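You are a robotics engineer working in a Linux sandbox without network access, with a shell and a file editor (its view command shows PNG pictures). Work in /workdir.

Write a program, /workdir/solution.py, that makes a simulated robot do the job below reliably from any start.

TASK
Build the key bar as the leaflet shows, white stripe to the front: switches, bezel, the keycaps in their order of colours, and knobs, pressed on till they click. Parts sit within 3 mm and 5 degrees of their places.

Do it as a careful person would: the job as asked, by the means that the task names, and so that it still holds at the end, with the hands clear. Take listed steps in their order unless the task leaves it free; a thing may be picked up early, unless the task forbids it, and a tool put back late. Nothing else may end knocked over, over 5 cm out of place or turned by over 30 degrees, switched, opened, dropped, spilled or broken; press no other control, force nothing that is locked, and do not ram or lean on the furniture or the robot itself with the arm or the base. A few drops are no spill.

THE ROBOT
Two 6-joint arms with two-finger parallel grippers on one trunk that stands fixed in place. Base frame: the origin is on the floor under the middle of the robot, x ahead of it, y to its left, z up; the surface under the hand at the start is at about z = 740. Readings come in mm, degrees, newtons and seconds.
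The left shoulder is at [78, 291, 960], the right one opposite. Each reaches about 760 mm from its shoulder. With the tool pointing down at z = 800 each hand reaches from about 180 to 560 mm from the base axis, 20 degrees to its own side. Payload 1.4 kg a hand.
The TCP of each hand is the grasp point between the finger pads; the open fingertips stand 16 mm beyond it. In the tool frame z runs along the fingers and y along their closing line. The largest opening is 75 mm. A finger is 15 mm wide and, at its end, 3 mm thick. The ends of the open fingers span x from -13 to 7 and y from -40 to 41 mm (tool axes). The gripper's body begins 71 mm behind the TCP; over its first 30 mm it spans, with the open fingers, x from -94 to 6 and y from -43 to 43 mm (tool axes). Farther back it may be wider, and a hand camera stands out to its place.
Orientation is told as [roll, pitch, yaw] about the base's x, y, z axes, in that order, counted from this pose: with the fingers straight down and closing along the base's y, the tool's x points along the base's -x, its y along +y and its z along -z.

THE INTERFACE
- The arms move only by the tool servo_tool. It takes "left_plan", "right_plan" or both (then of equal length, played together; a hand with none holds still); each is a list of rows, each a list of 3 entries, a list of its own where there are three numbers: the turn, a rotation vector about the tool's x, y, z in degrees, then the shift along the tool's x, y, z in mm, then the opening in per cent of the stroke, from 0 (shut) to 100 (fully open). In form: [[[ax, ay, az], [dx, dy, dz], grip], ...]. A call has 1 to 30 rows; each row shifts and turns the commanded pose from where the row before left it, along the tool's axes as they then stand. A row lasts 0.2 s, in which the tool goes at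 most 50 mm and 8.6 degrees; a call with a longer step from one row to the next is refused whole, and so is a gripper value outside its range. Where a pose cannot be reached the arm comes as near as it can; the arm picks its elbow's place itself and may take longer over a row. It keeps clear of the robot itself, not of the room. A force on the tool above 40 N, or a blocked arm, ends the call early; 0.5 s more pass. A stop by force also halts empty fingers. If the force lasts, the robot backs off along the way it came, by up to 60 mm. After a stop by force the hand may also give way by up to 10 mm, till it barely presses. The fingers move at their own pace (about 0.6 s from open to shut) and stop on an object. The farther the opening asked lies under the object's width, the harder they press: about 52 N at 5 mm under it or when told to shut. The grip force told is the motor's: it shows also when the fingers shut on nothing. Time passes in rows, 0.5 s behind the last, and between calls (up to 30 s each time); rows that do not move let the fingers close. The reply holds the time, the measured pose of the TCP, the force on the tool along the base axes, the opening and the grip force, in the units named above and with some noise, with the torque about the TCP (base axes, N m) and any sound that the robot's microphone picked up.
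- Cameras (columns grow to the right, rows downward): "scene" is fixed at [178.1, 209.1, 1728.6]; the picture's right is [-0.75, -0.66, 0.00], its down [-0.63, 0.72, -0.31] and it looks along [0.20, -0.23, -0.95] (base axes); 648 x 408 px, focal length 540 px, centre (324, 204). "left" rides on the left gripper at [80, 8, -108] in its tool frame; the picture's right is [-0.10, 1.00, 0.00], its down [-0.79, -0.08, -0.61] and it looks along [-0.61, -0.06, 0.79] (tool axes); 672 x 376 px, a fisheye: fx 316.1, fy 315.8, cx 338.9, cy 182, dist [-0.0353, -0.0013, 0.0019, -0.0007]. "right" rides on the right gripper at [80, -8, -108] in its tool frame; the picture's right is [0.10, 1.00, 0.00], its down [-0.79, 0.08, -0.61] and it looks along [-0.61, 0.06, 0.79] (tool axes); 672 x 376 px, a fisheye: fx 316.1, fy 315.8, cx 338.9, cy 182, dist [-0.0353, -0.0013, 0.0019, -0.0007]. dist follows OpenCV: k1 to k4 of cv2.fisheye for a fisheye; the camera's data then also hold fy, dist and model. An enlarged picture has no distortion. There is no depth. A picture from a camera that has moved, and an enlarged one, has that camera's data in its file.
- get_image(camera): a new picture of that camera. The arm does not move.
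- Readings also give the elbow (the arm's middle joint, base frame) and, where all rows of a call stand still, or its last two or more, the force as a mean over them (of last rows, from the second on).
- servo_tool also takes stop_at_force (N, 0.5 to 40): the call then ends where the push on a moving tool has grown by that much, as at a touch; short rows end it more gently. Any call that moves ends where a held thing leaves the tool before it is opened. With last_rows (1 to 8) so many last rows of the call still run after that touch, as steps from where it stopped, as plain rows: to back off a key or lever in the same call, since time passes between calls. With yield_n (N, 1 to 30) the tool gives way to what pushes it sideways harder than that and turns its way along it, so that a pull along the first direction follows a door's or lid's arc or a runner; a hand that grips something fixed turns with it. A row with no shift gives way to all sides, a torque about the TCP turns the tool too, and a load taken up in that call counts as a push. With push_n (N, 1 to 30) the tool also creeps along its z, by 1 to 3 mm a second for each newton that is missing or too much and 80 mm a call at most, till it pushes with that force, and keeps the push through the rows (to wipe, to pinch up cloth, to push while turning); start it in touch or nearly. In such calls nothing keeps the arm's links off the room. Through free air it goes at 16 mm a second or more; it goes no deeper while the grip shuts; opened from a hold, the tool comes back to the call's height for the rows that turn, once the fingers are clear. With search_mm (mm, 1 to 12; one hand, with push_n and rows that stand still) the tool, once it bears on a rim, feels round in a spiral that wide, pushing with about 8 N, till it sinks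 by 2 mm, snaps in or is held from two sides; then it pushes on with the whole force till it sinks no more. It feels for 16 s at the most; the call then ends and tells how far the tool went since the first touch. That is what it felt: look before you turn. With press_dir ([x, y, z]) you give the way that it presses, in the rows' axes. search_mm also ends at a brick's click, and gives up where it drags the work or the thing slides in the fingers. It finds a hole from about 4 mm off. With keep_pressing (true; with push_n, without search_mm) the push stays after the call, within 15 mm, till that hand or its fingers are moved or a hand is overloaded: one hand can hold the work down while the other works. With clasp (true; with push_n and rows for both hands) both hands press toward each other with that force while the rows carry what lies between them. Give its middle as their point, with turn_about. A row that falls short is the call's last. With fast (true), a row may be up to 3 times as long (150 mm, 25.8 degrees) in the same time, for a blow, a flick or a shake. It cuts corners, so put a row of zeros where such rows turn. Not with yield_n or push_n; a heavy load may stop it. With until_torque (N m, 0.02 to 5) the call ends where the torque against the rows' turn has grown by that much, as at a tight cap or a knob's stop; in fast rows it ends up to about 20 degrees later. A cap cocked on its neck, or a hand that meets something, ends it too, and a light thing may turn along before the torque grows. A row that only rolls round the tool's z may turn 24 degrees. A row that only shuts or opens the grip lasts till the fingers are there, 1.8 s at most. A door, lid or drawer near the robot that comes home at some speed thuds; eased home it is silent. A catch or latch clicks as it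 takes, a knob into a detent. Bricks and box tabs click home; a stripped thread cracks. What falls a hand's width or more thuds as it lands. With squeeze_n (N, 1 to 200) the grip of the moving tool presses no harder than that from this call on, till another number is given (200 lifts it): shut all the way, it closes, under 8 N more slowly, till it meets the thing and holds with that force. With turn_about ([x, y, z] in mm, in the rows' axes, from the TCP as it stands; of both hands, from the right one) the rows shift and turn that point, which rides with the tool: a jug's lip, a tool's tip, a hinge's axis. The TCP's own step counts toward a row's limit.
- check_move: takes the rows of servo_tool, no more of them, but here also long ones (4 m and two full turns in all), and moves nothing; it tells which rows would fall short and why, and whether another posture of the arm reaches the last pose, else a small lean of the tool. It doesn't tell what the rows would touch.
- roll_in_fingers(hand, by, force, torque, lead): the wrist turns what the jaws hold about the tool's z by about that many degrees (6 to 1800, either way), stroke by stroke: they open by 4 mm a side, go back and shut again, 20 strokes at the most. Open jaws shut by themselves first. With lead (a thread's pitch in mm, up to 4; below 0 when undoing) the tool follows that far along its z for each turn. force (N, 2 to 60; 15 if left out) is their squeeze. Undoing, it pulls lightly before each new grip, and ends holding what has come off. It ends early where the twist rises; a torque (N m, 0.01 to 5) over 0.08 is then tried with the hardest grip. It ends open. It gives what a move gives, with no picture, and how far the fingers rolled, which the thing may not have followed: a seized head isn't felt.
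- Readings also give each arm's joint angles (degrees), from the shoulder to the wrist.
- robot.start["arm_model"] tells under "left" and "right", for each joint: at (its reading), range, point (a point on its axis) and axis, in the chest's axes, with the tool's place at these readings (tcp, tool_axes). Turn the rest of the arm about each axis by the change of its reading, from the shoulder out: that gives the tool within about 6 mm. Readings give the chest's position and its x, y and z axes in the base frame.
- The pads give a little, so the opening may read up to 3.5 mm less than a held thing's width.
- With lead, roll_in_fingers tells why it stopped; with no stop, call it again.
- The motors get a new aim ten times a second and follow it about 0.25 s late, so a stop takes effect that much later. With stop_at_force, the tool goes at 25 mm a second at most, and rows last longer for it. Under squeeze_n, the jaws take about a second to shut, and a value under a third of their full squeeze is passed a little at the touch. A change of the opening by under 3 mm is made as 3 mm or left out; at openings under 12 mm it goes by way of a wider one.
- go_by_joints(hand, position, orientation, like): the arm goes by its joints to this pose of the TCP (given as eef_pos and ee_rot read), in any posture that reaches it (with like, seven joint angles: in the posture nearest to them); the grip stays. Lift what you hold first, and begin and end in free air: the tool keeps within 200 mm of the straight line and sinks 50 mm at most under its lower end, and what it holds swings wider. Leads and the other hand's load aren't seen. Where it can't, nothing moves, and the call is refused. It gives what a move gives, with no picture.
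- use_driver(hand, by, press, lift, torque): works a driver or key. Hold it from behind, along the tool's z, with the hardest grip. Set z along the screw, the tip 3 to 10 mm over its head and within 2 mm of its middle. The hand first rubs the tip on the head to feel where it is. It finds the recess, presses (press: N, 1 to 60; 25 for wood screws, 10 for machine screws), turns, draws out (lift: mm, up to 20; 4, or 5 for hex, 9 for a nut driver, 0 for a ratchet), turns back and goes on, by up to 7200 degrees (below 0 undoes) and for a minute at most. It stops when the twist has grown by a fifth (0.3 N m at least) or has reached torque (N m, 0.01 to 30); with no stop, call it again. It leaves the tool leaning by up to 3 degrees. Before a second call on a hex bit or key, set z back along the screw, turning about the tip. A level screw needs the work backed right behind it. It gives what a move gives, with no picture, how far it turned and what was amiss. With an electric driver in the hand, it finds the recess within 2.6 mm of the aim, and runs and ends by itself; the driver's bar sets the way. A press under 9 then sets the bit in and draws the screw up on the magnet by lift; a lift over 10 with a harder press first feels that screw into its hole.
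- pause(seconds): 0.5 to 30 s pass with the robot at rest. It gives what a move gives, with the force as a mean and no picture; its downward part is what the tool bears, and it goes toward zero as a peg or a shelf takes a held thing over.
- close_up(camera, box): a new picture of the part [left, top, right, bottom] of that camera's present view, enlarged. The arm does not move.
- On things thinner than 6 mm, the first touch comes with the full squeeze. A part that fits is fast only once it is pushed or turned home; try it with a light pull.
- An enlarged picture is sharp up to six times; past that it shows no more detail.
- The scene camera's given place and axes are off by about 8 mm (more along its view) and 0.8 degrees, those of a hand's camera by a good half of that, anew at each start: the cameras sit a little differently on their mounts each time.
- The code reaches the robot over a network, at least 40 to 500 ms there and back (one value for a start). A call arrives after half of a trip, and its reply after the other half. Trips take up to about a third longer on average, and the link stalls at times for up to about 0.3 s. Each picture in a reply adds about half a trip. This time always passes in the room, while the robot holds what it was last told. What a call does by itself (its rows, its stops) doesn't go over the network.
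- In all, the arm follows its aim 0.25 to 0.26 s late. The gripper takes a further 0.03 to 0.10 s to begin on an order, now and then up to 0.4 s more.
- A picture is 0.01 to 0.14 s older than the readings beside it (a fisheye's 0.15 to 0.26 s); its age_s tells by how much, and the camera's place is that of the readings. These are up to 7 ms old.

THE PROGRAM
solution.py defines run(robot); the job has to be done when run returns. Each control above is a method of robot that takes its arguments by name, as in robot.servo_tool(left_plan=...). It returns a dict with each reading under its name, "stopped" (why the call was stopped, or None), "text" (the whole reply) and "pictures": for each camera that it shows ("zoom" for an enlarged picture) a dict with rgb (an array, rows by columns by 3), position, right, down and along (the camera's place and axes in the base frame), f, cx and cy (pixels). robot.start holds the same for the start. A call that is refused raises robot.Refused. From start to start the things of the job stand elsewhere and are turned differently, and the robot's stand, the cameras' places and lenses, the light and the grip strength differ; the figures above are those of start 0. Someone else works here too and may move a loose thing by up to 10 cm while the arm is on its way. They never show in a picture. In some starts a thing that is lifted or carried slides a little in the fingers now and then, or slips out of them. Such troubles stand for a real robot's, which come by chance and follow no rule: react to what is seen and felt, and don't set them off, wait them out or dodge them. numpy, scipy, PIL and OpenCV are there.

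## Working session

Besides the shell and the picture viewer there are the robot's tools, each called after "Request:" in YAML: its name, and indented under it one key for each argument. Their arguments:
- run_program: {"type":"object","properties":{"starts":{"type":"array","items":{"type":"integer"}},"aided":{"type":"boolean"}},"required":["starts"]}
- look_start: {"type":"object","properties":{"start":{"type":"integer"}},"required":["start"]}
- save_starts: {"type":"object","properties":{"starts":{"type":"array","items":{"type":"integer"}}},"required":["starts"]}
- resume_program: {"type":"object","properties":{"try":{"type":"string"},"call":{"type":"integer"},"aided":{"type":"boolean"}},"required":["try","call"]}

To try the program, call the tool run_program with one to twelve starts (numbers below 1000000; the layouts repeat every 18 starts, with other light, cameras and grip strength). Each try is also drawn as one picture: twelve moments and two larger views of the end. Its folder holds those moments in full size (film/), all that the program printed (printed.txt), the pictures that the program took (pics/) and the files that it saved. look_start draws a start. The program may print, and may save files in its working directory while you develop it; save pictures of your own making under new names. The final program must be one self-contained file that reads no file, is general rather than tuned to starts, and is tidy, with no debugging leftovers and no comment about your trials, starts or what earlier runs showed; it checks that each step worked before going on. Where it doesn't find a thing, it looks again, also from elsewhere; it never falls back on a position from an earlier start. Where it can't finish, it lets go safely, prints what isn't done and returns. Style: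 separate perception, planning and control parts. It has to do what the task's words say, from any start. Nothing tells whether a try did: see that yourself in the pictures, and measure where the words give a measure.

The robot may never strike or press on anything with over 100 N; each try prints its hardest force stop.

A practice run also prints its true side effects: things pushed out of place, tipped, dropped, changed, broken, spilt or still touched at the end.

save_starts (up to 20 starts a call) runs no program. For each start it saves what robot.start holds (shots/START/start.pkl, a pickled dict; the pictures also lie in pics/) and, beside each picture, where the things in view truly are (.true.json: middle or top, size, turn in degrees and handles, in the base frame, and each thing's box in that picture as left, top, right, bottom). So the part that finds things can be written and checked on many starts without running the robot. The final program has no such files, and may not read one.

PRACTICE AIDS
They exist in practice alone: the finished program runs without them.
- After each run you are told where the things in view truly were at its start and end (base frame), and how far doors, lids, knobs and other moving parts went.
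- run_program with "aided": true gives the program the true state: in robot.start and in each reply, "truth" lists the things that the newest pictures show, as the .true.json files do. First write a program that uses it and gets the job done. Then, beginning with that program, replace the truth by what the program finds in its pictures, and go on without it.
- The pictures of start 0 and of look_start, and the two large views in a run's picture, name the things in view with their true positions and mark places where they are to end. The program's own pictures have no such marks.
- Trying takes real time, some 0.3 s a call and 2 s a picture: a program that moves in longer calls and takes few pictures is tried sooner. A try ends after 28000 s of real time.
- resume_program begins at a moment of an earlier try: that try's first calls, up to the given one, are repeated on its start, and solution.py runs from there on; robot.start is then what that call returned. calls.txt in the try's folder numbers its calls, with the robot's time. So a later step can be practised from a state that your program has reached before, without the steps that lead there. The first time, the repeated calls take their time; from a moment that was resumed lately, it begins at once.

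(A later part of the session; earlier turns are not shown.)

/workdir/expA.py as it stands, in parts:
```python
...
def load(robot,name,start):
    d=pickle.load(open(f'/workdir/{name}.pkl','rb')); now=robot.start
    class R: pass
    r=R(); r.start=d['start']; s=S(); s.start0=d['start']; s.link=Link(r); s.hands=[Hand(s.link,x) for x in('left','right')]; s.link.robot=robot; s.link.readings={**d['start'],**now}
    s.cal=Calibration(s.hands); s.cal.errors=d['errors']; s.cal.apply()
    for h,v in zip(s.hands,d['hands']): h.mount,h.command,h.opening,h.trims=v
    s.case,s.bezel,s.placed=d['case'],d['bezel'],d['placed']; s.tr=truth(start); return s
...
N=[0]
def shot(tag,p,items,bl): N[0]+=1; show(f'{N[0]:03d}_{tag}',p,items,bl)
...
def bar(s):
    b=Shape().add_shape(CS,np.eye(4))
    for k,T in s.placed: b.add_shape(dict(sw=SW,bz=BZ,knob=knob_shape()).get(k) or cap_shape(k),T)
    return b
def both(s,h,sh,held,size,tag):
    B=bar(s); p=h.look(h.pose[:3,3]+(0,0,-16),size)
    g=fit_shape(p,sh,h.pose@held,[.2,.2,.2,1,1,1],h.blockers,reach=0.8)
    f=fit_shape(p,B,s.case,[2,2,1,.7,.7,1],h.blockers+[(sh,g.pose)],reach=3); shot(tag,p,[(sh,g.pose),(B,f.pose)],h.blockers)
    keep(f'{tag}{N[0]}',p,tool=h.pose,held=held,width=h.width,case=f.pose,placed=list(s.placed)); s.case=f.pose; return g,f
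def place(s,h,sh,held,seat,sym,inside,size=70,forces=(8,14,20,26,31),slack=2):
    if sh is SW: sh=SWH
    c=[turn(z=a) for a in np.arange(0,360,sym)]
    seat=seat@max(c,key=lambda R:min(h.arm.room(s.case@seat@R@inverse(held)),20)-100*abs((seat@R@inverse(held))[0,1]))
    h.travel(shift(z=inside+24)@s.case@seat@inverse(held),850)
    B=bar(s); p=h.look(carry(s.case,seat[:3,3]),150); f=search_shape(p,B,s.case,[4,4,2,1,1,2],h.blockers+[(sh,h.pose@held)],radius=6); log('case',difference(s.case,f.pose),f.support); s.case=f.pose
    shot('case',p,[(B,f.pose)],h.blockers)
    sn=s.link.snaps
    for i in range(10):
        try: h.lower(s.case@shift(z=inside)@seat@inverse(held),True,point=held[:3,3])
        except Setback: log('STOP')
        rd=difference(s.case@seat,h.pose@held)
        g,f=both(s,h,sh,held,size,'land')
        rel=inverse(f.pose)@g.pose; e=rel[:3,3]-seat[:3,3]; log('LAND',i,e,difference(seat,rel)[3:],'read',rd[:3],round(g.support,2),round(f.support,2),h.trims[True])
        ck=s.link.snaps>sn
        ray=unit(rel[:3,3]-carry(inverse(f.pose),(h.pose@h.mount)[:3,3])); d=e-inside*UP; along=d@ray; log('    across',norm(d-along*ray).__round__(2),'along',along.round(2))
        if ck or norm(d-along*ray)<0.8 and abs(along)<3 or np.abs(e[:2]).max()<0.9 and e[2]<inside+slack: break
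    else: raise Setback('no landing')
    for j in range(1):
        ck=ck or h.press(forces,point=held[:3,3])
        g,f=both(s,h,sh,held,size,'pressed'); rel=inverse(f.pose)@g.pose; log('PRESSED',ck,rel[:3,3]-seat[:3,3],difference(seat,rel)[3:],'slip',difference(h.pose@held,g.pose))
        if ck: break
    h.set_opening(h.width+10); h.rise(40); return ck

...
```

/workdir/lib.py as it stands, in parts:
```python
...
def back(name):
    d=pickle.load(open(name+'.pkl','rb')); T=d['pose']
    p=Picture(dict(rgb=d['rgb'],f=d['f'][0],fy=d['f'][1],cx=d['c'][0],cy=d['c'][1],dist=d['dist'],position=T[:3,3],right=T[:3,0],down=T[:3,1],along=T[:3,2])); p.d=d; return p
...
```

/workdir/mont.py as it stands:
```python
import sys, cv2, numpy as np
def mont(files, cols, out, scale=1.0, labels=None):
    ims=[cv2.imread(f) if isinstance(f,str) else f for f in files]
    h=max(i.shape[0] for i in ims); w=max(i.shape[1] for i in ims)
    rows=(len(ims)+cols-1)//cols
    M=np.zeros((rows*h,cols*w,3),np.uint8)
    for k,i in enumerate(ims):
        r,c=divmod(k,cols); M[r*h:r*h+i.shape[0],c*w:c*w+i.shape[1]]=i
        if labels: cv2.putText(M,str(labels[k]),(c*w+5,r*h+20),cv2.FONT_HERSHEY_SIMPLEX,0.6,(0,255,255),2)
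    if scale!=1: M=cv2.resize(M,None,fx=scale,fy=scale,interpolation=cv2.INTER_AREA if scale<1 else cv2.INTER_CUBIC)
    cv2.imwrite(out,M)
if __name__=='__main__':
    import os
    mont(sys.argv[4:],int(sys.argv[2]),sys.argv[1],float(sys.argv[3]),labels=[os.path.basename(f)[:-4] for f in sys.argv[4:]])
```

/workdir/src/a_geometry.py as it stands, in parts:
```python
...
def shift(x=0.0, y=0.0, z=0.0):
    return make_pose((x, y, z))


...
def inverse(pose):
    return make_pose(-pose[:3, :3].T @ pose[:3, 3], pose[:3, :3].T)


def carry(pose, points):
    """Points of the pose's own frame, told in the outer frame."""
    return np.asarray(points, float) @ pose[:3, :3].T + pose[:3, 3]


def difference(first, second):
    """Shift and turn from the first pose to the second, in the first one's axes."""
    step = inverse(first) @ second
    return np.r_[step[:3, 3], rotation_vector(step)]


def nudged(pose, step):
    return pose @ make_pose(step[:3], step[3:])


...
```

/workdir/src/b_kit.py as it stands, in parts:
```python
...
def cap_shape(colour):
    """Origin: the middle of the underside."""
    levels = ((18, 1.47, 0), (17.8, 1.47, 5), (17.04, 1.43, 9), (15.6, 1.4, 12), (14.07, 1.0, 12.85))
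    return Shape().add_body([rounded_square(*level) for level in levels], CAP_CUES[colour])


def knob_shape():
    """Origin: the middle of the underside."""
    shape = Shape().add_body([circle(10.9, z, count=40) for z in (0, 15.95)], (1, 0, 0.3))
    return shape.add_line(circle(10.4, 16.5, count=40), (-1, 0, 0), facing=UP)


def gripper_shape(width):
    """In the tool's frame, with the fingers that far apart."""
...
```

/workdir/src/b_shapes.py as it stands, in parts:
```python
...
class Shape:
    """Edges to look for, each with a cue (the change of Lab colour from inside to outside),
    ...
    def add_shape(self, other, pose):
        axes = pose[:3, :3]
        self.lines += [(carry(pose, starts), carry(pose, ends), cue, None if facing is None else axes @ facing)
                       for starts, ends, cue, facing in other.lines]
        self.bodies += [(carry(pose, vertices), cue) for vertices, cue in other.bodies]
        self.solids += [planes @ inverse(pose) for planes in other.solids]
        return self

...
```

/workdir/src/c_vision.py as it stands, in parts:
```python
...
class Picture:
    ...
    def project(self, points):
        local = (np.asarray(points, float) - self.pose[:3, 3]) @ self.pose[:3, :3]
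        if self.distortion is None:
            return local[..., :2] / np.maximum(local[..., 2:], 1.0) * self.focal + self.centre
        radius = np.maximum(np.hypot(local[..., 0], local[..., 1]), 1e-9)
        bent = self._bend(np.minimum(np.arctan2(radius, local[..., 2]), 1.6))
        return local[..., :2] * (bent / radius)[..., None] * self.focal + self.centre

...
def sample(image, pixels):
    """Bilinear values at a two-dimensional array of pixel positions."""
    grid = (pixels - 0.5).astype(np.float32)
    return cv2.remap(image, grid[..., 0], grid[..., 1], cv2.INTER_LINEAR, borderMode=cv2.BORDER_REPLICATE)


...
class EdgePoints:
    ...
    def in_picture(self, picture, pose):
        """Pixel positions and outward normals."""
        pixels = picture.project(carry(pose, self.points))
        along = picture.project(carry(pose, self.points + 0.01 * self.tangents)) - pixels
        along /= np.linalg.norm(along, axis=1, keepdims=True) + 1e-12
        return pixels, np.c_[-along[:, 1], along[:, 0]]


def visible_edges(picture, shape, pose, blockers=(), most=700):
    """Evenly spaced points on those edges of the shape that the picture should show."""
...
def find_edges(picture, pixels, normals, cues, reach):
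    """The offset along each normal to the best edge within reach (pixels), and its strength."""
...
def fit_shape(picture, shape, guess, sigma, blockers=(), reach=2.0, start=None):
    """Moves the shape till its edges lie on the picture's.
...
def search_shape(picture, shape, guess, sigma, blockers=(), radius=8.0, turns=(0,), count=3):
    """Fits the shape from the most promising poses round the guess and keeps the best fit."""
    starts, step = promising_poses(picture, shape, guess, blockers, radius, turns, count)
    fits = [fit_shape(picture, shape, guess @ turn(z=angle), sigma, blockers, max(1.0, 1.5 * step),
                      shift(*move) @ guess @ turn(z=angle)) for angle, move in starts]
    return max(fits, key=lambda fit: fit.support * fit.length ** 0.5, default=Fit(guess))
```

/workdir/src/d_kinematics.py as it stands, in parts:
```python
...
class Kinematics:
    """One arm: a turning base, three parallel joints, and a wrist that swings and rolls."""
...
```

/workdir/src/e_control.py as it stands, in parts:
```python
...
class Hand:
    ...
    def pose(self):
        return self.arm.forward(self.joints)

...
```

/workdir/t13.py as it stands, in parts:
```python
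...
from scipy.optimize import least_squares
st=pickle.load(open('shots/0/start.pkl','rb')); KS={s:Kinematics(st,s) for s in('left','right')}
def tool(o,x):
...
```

```bash
cd /workdir; d=$(ls -d runs/* | tail -1); echo $d; cat $d/log.txt | grep -v '^  *[0-9.]* [lr] n.*w [0-9.]* $' | grep -v '^width\|^case\|^held\|pick err' | cut -c1-110; tail -1 $d/calls.txt; python3 mont.py view/a.png 4 0.45 $(ls $d/0*.png | tail -12)
```

```text
runs/030_start0
tilt 10
found [ 4.1   2.15 -2.23 -0.03  0.37 -1.16] 1.0
found [-0.3   0.69 -1.61 -0.21  0.1   0.15] 1.0
LAND 0 [-1.75  1.68 20.16] [-0.38 -0.14  0.43] read [-1.31  1.71 19.01] 0.18 0.81 [-1.52  1.17  0.65]
    across 11.85 along -15.0
LAND 1 [0.71 0.41 8.03] [ 0.58  0.47 -0.13] read [0.72 0.08 9.16] 0.18 0.75 [-1.06  1.42  0.65]
    across 3.19 along -6.09
LAND 2 [0.98 0.35 8.09] [ 1.12 -0.57 -0.29] read [0.84 0.31 7.96] 0.15 0.71 [-0.71  1.86  0.65]
    across 2.87 along -6.35
LAND 3 [ 0.03 -2.55 10.93] [ 0.87 -1.02  0.25] read [ 0.82 -1.35 10.33] 0.11 0.78 [0.31 1.56 0.65]
    across 5.78 along -8.24
LAND 4 [1.1  0.32 8.51] [-0.36 -0.48 -0.31] read [ 0.65 -0.29  8.6 ] 0.16 0.76 [0.73 1.79 0.65]
    across 2.99 along -6.77
LAND 5 [0.96 0.3  8.5 ] [-0.04 -0.39 -0.3 ] read [ 0.26 -0.65  8.48] 0.22 0.76 [1.14 1.69 0.65]
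    across 3.12 along -6.67
LAND 6 [0.94 0.48 8.22] [-1.83 -0.82  0.4 ] read [1.82 1.05 8.36] 0.15 0.85 [1.55 3.08 0.65]
    across 2.94 along -6.46
LAND 7 [0.94 0.19 8.42] [-1.42 -0.17 -0.89] read [ 0.19 -0.54  8.69] 0.19 0.84 [1.96 2.87 0.65]
    across 3.13 along -6.57
LAND 8 [0.92 0.26 8.08] [-1.01 -0.02 -0.65] read [ 0.36 -0.27  8.5 ] 0.18 0.88 [2.35 2.84 0.65]
    across 2.96 along -6.28
LAND 9 [0.91 0.44 8.46] [-1.89 -0.9   0.02] read [ 0.61 -0.06  8.33] 0.17 0.76 [2.76 3.02 0.65]
    across 3.08 along -6.65
264 387.0 s close_up
```

View /workdir/view/a.png

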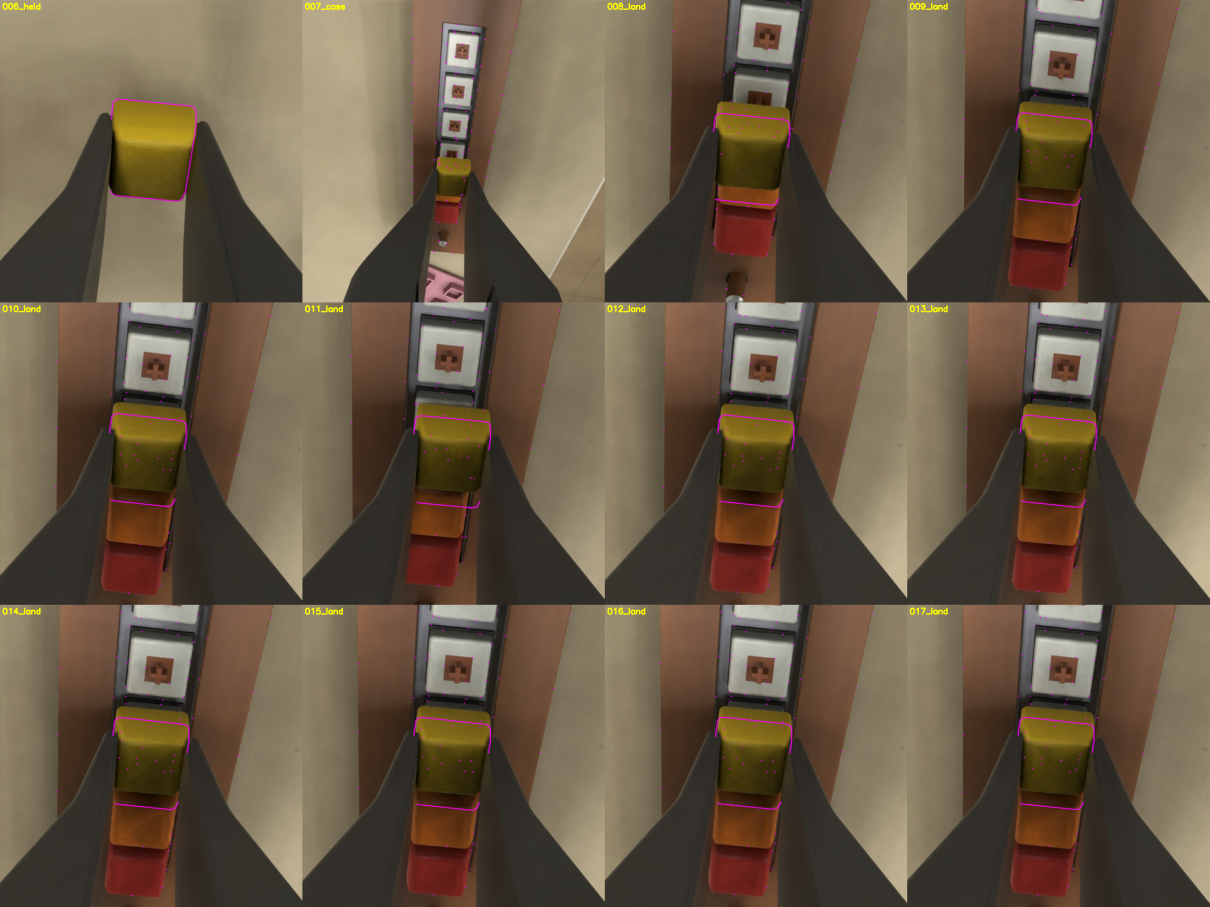

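```bash
cd /workdir
python3 - <<'EOF'
s=open('expA.py').read()
s=s.replace("    g=fit_shape(p,sh,h.pose@held,[.2,.2,.2,1,1,1],h.blockers,reach=0.8)\n","""    g=fit_shape(p,sh,h.pose@held,[.2,.2,.2,1,1,1],h.blockers,reach=0.8)
    if g.support<0.55:
        g=max([fit_shape(p,sh,shift(z=-dz)@h.pose@held,[.3,.3,1.5,1,1,1],h.blockers,reach=1.0) for dz in range(-4,9,2)],key=lambda f:f.support*f.length**.5)
        log('SLID',difference(h.pose@held,g.pose),g.support); held[:]=inverse(h.pose)@g.pose
""")
s=s.replace("    shot('case',p,[(B,f.pose)],h.blockers)\n    sn","    shot('case',p,[(B,f.pose)],h.blockers); both(s,h,sh,held,size,'hover')\n    sn")
open('expA.py','w').write(s)
EOF
```

```text
(no output)
```

Request:
resume_program:
  try: "028_start0"
  call: 223

```text
start 0: the program ran to its end; ended at 635 s after 218 calls; force stops 0; side effects: none; picture: runs/031_start0/film.png
truly, at the start (base frame, mm): key bar case middle [389.0, 25.0, 758.0], turned -47.0 degrees; wooden bezel middle [574.0, 166.0, 756.0], turned -97.0 degrees; key switch middle [377.0, 280.0, 755.0], turned -116.0 degrees; key switch middle [361.0, 248.0, 755.0], turned -116.0 degrees; key switch middle [346.0, 216.0, 755.0], turned -116.0 degrees; key switch middle [411.0, 264.0, 755.0], turned -116.0 degrees; key switch middle [395.0, 232.0, 755.0], turned -116.0 degrees; key switch middle [380.0, 199.0, 755.0], turned -116.0 degrees; red keycap middle [464.0, -169.0, 746.0], turned -122.0 degrees; orange keycap middle [317.0, -228.0, 746.0], turned 87.0 degrees; yellow keycap middle [536.0, -155.0, 746.0], turned -117.0 degrees; green keycap middle [425.0, -92.0, 746.0], turned -96.0 degrees; blue keycap middle [330.0, -147.0, 746.0], turned -76.0 degrees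; white keycap middle [381.0, -238.0, 746.0], turned -57.0 degrees; black volume knob middle [597.0, -71.0, 748.0], turned -78.0 degrees; black volume knob middle [581.0, -190.0, 748.0], turned -119.0 degrees
truly, at the end (base frame, mm): key bar case middle [365.0, 33.0, 758.0], turned -89.0 degrees; wooden bezel middle [365.0, 33.0, 763.0], turned -90.0 degrees; key switch middle [366.0, -15.0, 763.0], turned -180.0 degrees; key switch middle [365.0, 4.0, 763.0], turned -180.0 degrees; key switch middle [365.0, 23.0, 763.0], turned -180.0 degrees; key switch middle [365.0, 42.0, 763.0], turned -179.0 degrees; key switch middle [365.0, 61.0, 763.0], turned -180.0 degrees; key switch middle [365.0, 80.0, 763.0], turned -180.0 degrees; red keycap middle [365.0, 80.0, 773.0], turned -89.0 degrees; orange keycap middle [365.0, 61.0, 773.0], turned -179.0 degrees; yellow keycap middle [365.0, 42.0, 773.0], turned -89.0 degrees; green keycap middle [365.0, 23.0, 773.0], turned 0.0 degrees; blue keycap middle [365.0, 4.0, 773.0], turned 0.0 degrees; white keycap middle [366.0, -15.0, 773.0], turned 1.0 degrees; black volume knob middle [366.0, -47.0, 775.0], turned -14.0 degrees; black volume knob middle [351.0, 115.0, 777.0], turned -172.0 degrees
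```

```bash
cd /workdir; d=$(ls -d runs/* | tail -1); echo $d; cat $d/log.txt | grep -v '^  *[0-9.]* [lr] n.*w [0-9.]* $' | grep -v '^width\|^case\|^held\|pick err' | cut -c1-110; tail -1 $d/calls.txt; python3 mont.py view/a.png 4 0.45 $(ls $d/0*.png | tail -12)
```

```text
runs/031_start0
tilt 10
found [ 3.78  1.73 -1.98 -0.03  0.34 -1.15] 1.0
found [ 1.45  0.79 -1.62 -0.16  0.14  0.67] 1.0
SLID [ 0.32 -0.06 -4.63 -0.27  0.14 -0.06] 0.717687074829932
LAND 0 [-2.53  0.97 14.91] [0.05 0.28 0.29] read [-2.33  1.36 13.69] 0.68 0.81 [-1.29  1.23  0.65]
    across 9.23 along -10.5
LAND 1 [1.4  0.36 3.45] [-0.54 -0.95  0.61] read [1.38 0.31 3.51] 0.94 0.81 [-0.71  1.95  0.65]
    across 0.24 along -2.67
  369.0 r n3 [356.8  49.2 788.8] F [ 1. -0. 18.] w 16.2 ['heard: snap']
PRESSED True [1.42 0.08 2.22] [-1.08 -1.19  0.48] slip [ 0.12 -0.11  0.27 -1.17 -0.68  0.06]
tilt 0
found [ 2.37  0.5  -1.78 -0.04  0.51 -1.04] 1.0
LAND 0 [-2.87  1.19 14.06] [ 0.17 -0.7  -0.22] read [ 1.14  2.72 13.12] 0.95 0.76 [-2.25  1.08  1.3 ]
    across 9.54 along -9.17
LAND 1 [1.23 0.19 2.43] [-0.11 -1.24 -0.03] read [ 0.26 -1.24  2.6 ] 0.95 0.81 [-1.75  1.74  1.3 ]
    across 0.38 along -1.71
  404.6 r n3 [357.2  29.4 781.1] F [ 0. -1. 17.] w 17.6 ['heard: snap']
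PRESSED True [0.97 0.05 1.08] [-0.26 -0.58 -0.56] slip [-0.04 -0.14  0.42 -0.24  0.78 -0.5 ]
tilt 0
found [ 2.26 -0.01 -0.73 -0.22  0.39 -0.86] 1.0
LAND 0 [-1.64 -0.41 14.5 ] [-0.09  0.01 -0.1 ] read [-0.09  1.48 13.28] 0.99 0.83 [-2.18  0.86  1.3 ]
    across 8.74 along -10.17
LAND 1 [ 0.07 -2.26  4.87] [-0.01 -0.29  0.02] read [-1.56 -0.68  4.89] 0.99 0.85 [-1.08  0.42  1.3 ]
    across 3.1 along -3.0
LAND 2 [1.11 0.47 2.65] [-0.22 -0.43  0.25] read [-0.21 -0.86  3.03] 0.99 0.68 [-0.57  0.71  0.12]
    across 0.4 along -1.84
  439.4 r n3 [358.3   8.3 782.2] F [-1. -1. 18.] w 17.3 ['heard: snap']
PRESSED True [0.75 0.19 0.63] [-0.12  0.32 -0.06] slip [-0.03 -0.05  0.35 -0.42  0.37 -0.24]
tilt 0
found [ 3.7  -1.85 -0.64 -0.02  0.15 -0.83] 0.9875
SLID [ 0.11 -0.09 -0.11 -0.15 -0.03 -0.63] 0.4910394265232975
LAND 0 [0.74 0.35 2.5 ] [-1.42 -0.28  0.96] read [ 0.92 -1.45  1.82] 0.66 0.66 [-0.36  1.8   0.12]
    across 0.27 along -1.52
  466.2 r n3 [358.4 -10.4 782.4] F [ 0.  0. 19.] w 17.3 ['heard: snap']
PRESSED True [0.88 0.18 1.28] [-1.68 -0.25  1.2 ] slip [-0.06  0.06  0.15 -0.38 -0.03  0.88]
SAVED st5 469.9
tilt 0
found [ 5.21  4.01 -1.99 -0.24  0.06 -2.66] 0.8828571428571429
LAND 0 [ 18.72 -15.29  12.52] [-0.57  0.03 -0.13] read [ 19.74 -15.43  11.19] 0.79 0.95 [2.89 1.38 0.12]
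    across 19.2 along -18.36
LAND 1 [ 13.8  -14.64  -0.99] [-0.41  1.17  0.  ] read [ 14.1  -12.87  -0.41] 0.71 1.0 [6.14 0.12 0.12]
    across 19.74 along -4.62
LAND 2 [ 19.81 -10.33   0.24] [1.3  1.51 0.2 ] read [ 17.67 -14.28  -6.15] 0.63 0.67 [ 9.   -0.47  0.12]
    across 20.25 along -9.52
LAND 3 [ 13.51 -13.64  -0.34] [0.56 1.01 0.27] read [ 15.73 -11.46   5.51] 0.65 1.0 [ 9.   -0.5   0.12]
    across 18.6 along -5.11
LAND 4 [ 13.43 -14.02  -0.92] [-0.25  1.27  0.03] read [ 14.16 -12.81  -0.4 ] 0.67 1.0 [ 9.   -1.71  0.12]
    across 19.05 along -4.47
LAND 5 [ 13.4  -13.98  -0.9 ] [-0.24  1.29  0.05] read [ 13.69 -13.81  -1.3 ] 0.66 0.97 [ 9.   -3.62  0.12]
    across 18.99 along -4.49
LAND 6 [15.42 -7.31 12.65] [ 0.59  0.63 -0.46] read [13.16 -7.36 11.4 ] 0.76 0.97 [ 9.   -2.42  0.12]
    across 10.43 along -17.52
LAND 7 [16.61 -8.21 12.6 ] [ 0.62  0.15 -0.48] read [16.93 -9.08 12.46] 0.76 0.98 [ 9.   -0.67  0.12]
    across 11.88 along -18.04
LAND 8 [17.01 -8.43 12.61] [ 0.9   0.19 -0.53] read [14.81 -8.53 12.94] 0.77 0.98 [9.   0.59 0.12]
    across 12.21 along -18.31
LAND 9 [ 15.96 -10.55  12.61] [ 1.19  0.1  -0.22] read [ 15.56 -10.61  12.75] 0.78 0.98 [9.   1.03 0.12]
    across 13.35 along -17.64
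no landing
tilt 30
found [ 2.89  0.47 -2.42  0.25  0.47  0.14] 0.7728571428571429
found [-1.95  6.71 -2.32  0.1   0.32  3.2 ] 0.9242857142857143
LAND 0 [-7.    4.13 10.51] [ 0.42 -0.37  0.07] read [-5.95  5.19  9.54] 0.71 0.68 [2.5  0.12 0.12]
    across 11.46 along -4.01
LAND 1 [-2.12  2.87 10.68] [ 0.05 -0.57 -0.2 ] read [-2.66  2.21 10.69] 0.67 0.64 [ 0.35 -0.27  0.77]
    across 7.19 along -6.74
LAND 2 [0.26 0.27 1.22] [ 0.45 -0.34 -0.36] read [0.14 0.48 1.4 ] 0.61 0.6 [ 0.17 -0.    0.77]
    across 0.46 along 0.09
  572.3 r n3 [359.5 -44.4 784.5] F [-0.  0. 14.] w 20.5 ['heard: snap']
PRESSED True [0.15 0.29 0.29] [ 0.36 -0.55 -0.32] slip [ 0.14  0.07  0.16  0.08 -0.51  0.02]
SAVED st6 576.0
441 634.6 s servo_tool
```

View /workdir/view/a.png

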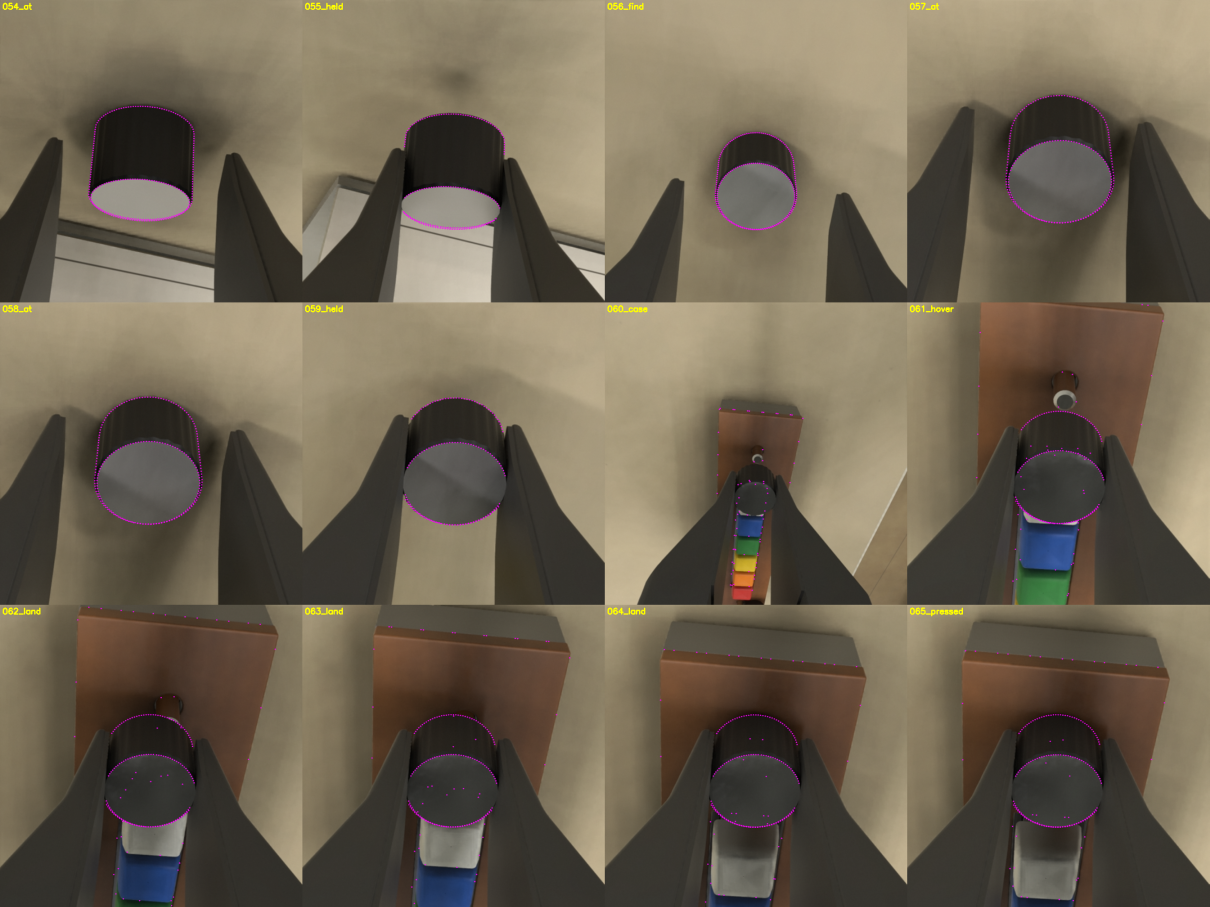

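```bash
cd /workdir
cat > t17.py <<'EOF'
exec(open('lib.py').read()); exec(open('expA.py').read())
import glob
KN=knob_shape(); CP={c:cap_shape(c) for c in COLOURS}
data=[]
def parts(ncap,knob):
    P=[('bz',BZ,np.eye(4))]+[('sw',SW,shift(x)) for x in SOCKETS[ncap:]]+[('cap',CP[c],shift(x,0,7)) for c,x in zip(COLOURS[:ncap],SOCKETS)]
    return P+([('knob',KN,shift(80,0,7))] if knob else [])
def add(p,case,P,extra=()):
    B=Shape()
    for k,sh,T in P: B.add_shape(sh,T)
    bl=[(gripper_shape(p.d['width']+.6),p.d['tool'])]
    f=search_shape(p,B,case,[8,8,3,1,1,2],bl+[(sh,case@T) for sh,T in extra],radius=10); f=fit_shape(p,B,f.pose,[8,8,3,1,1,2],bl+[(sh,f.pose@T) for sh,T in extra])
    if f.support<0.6: print('skip',f.support); return
    data.append(dict(p=p,P=P,pose=f.pose,bl=bl,extra=extra))
for n in sorted(glob.glob('runs/031_start0/bar_*.pkl')):
    p=back(n[:-4]); add(p,p.d['case'],parts(6,True),[(KN,shift(-82,-14,9))])
for n in sorted(glob.glob('runs/031_start0/pressed*.pkl')+glob.glob('runs/028_start0/pressed*.pkl')):
    p=back(n[:-4]); nc=sum(k in COLOURS for k,_ in p.d['placed'])
    if nc<6: add(p,p.d['case'],parts(nc+1,False))
KINDS=['bz','sw','cap','knob']; x=np.zeros((4,4))   # width scale, height scale, dz, taper
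def deform(pts,v): return np.c_[pts[:,:2]*(1+v[0]+v[3]*pts[:,2:]/12),pts[:,2]*(1+v[1])+v[2]]
for it in range(3):
    obs=[]
    for i,d in enumerate(data):
        for j,(k,sh,T) in enumerate(d['P']):
            others=[(s2,d['pose']@T2) for j2,(_,s2,T2) in enumerate(d['P']) if j2!=j]+[(s2,d['pose']@T2) for s2,T2 in d['extra']]
            e=visible_edges(d['p'],sh,d['pose']@T,d['bl']+others,most=300)
            if len(e)<5: continue
            e2=EdgePoints(deform(e.points,x[KINDS.index(k)]),e.tangents,e.cues); px,nm=e2.in_picture(d['p'],d['pose']@T); off,st=find_edges(d['p'],px,nm,e.cues,5 if it==0 else 3); ok=st>3
            obs.append((i,KINDS.index(k),T,e.points[ok],(px+off[:,None]*nm)[ok],nm[ok]))
    pr=np.array([[1e-5,.1,1e-4,1e-5],[.03,.1,.5,1e-5],[.03,.1,2,.03],[.03,.1,2,1e-5]])
    def res(v):
        X=v[:16].reshape(4,4); Ps=[nudged(d['pose'],v[16+6*i:22+6*i]) for i,d in enumerate(data)]
        return np.concatenate([((data[i]['p'].project(carry(Ps[i]@T,deform(pts,X[k])))-f)*nm).sum(1)/.5 for i,k,T,pts,f,nm in obs]+[3*(X/pr).ravel()])
    r=least_squares(res,np.r_[x.ravel(),np.zeros(6*len(data))],loss='soft_l1',x_scale=np.r_[pr.ravel(),np.ones(6*len(data))],max_nfev=8); x=r.x[:16].reshape(4,4)
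    for i,d in enumerate(data): d['pose']=nudged(d['pose'],r.x[16+6*i:22+6*i])
    print(len(data),np.median(np.abs(r.fun)).round(2)); print((x*(100,100,1,100)).round(2))
print([round(d['pose'][2,3],1) for d in data])
EOF
time python3 t17.py
```

```text
30 0.45
[[ -0.   -12.19  -0.    -0.  ]
 [  0.08  -2.54   0.28  -0.  ]
 [  0.75   2.82  -0.39  -0.22]
 [  0.33  -0.57  -0.32   0.  ]]
30 0.44
[[ -0.   -12.9   -0.    -0.  ]
 [  0.05  -2.58   0.29  -0.  ]
 [  0.69   2.73  -0.4   -0.07]
 [  0.26  -0.71  -0.31   0.  ]]
30 0.43
[[ -0.   -13.04  -0.    -0.  ]
 [  0.07  -2.69   0.3   -0.  ]
 [  0.66   2.77  -0.41  -0.08]
 [  0.24  -0.73  -0.31   0.  ]]
[np.float64(760.3), np.float64(760.2), np.float64(760.4), np.float64(760.5), np.float64(759.9), np.float64(759.1), np.float64(760.1), np.float64(760.0), np.float64(760.0), np.float64(759.9), np.float64(759.6), np.float64(759.7), np.float64(758.1), np.float64(758.3), np.float64(758.3), np.float64(758.2), np.float64(758.9), np.float64(758.7), np.float64(758.6), np.float64(758.7), np.float64(757.5), np.float64(757.9), np.float64(758.7), np.float64(758.5), np.float64(757.9), np.float64(758.0), np.float64(758.4), np.float64(758.1), np.float64(758.1), np.float64(757.8)]
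real	0m53.724s
user	0m56.141s
sys	0m3.072s
```

```bash
cd /workdir
cat > t18.py <<'EOF'
exec(open('lib.py').read()); exec(open('expA.py').read())
import glob
B=Shape().add_shape(BZ,np.eye(4))
for c,x in zip(COLOURS,SOCKETS): B.add_shape(cap_shape(c),shift(x,0,6.8))
ims=[]
for n in sorted(glob.glob('runs/031_start0/bar_*[345]_230.pkl'))[::2]:
    p=back(n[:-4]); f=search_shape(p,B,p.d['case'],[8,8,3,1,1,2],[(gripper_shape(75),p.d['tool'])],radius=10)
    X,Z=np.meshgrid(np.arange(-110,110,.2),np.arange(8,-24,-.2)); pts=carry(f.pose,np.dstack([X,0*X-24,Z]))
    im=sample(p.rgb,p.project(pts))[...,::-1].copy()
    for x in range(-100,101,20): cv2.putText(im,str(x),(int((x+110)*5)-8,12),0,.4,(0,255,255))
    for z in range(0,-21,-5): cv2.putText(im,str(z),(0,int((8-z)*5)+4),0,.4,(0,255,255))
    ims.append(im)
cv2.imwrite('view/a.png',np.vstack(ims))
st=pickle.load(open('shots/0/start.pkl','rb')); K=Kinematics(st,'left'); print(K.wrist_centre,K.limits.T)
EOF
python3 t18.py
```

```text
[ -44.02   -0.06 -166.22] [[-148.  -88.    2.  -88.    2. -118.]
 [ 173.  118.  175.   88.  178.  118.]]
```

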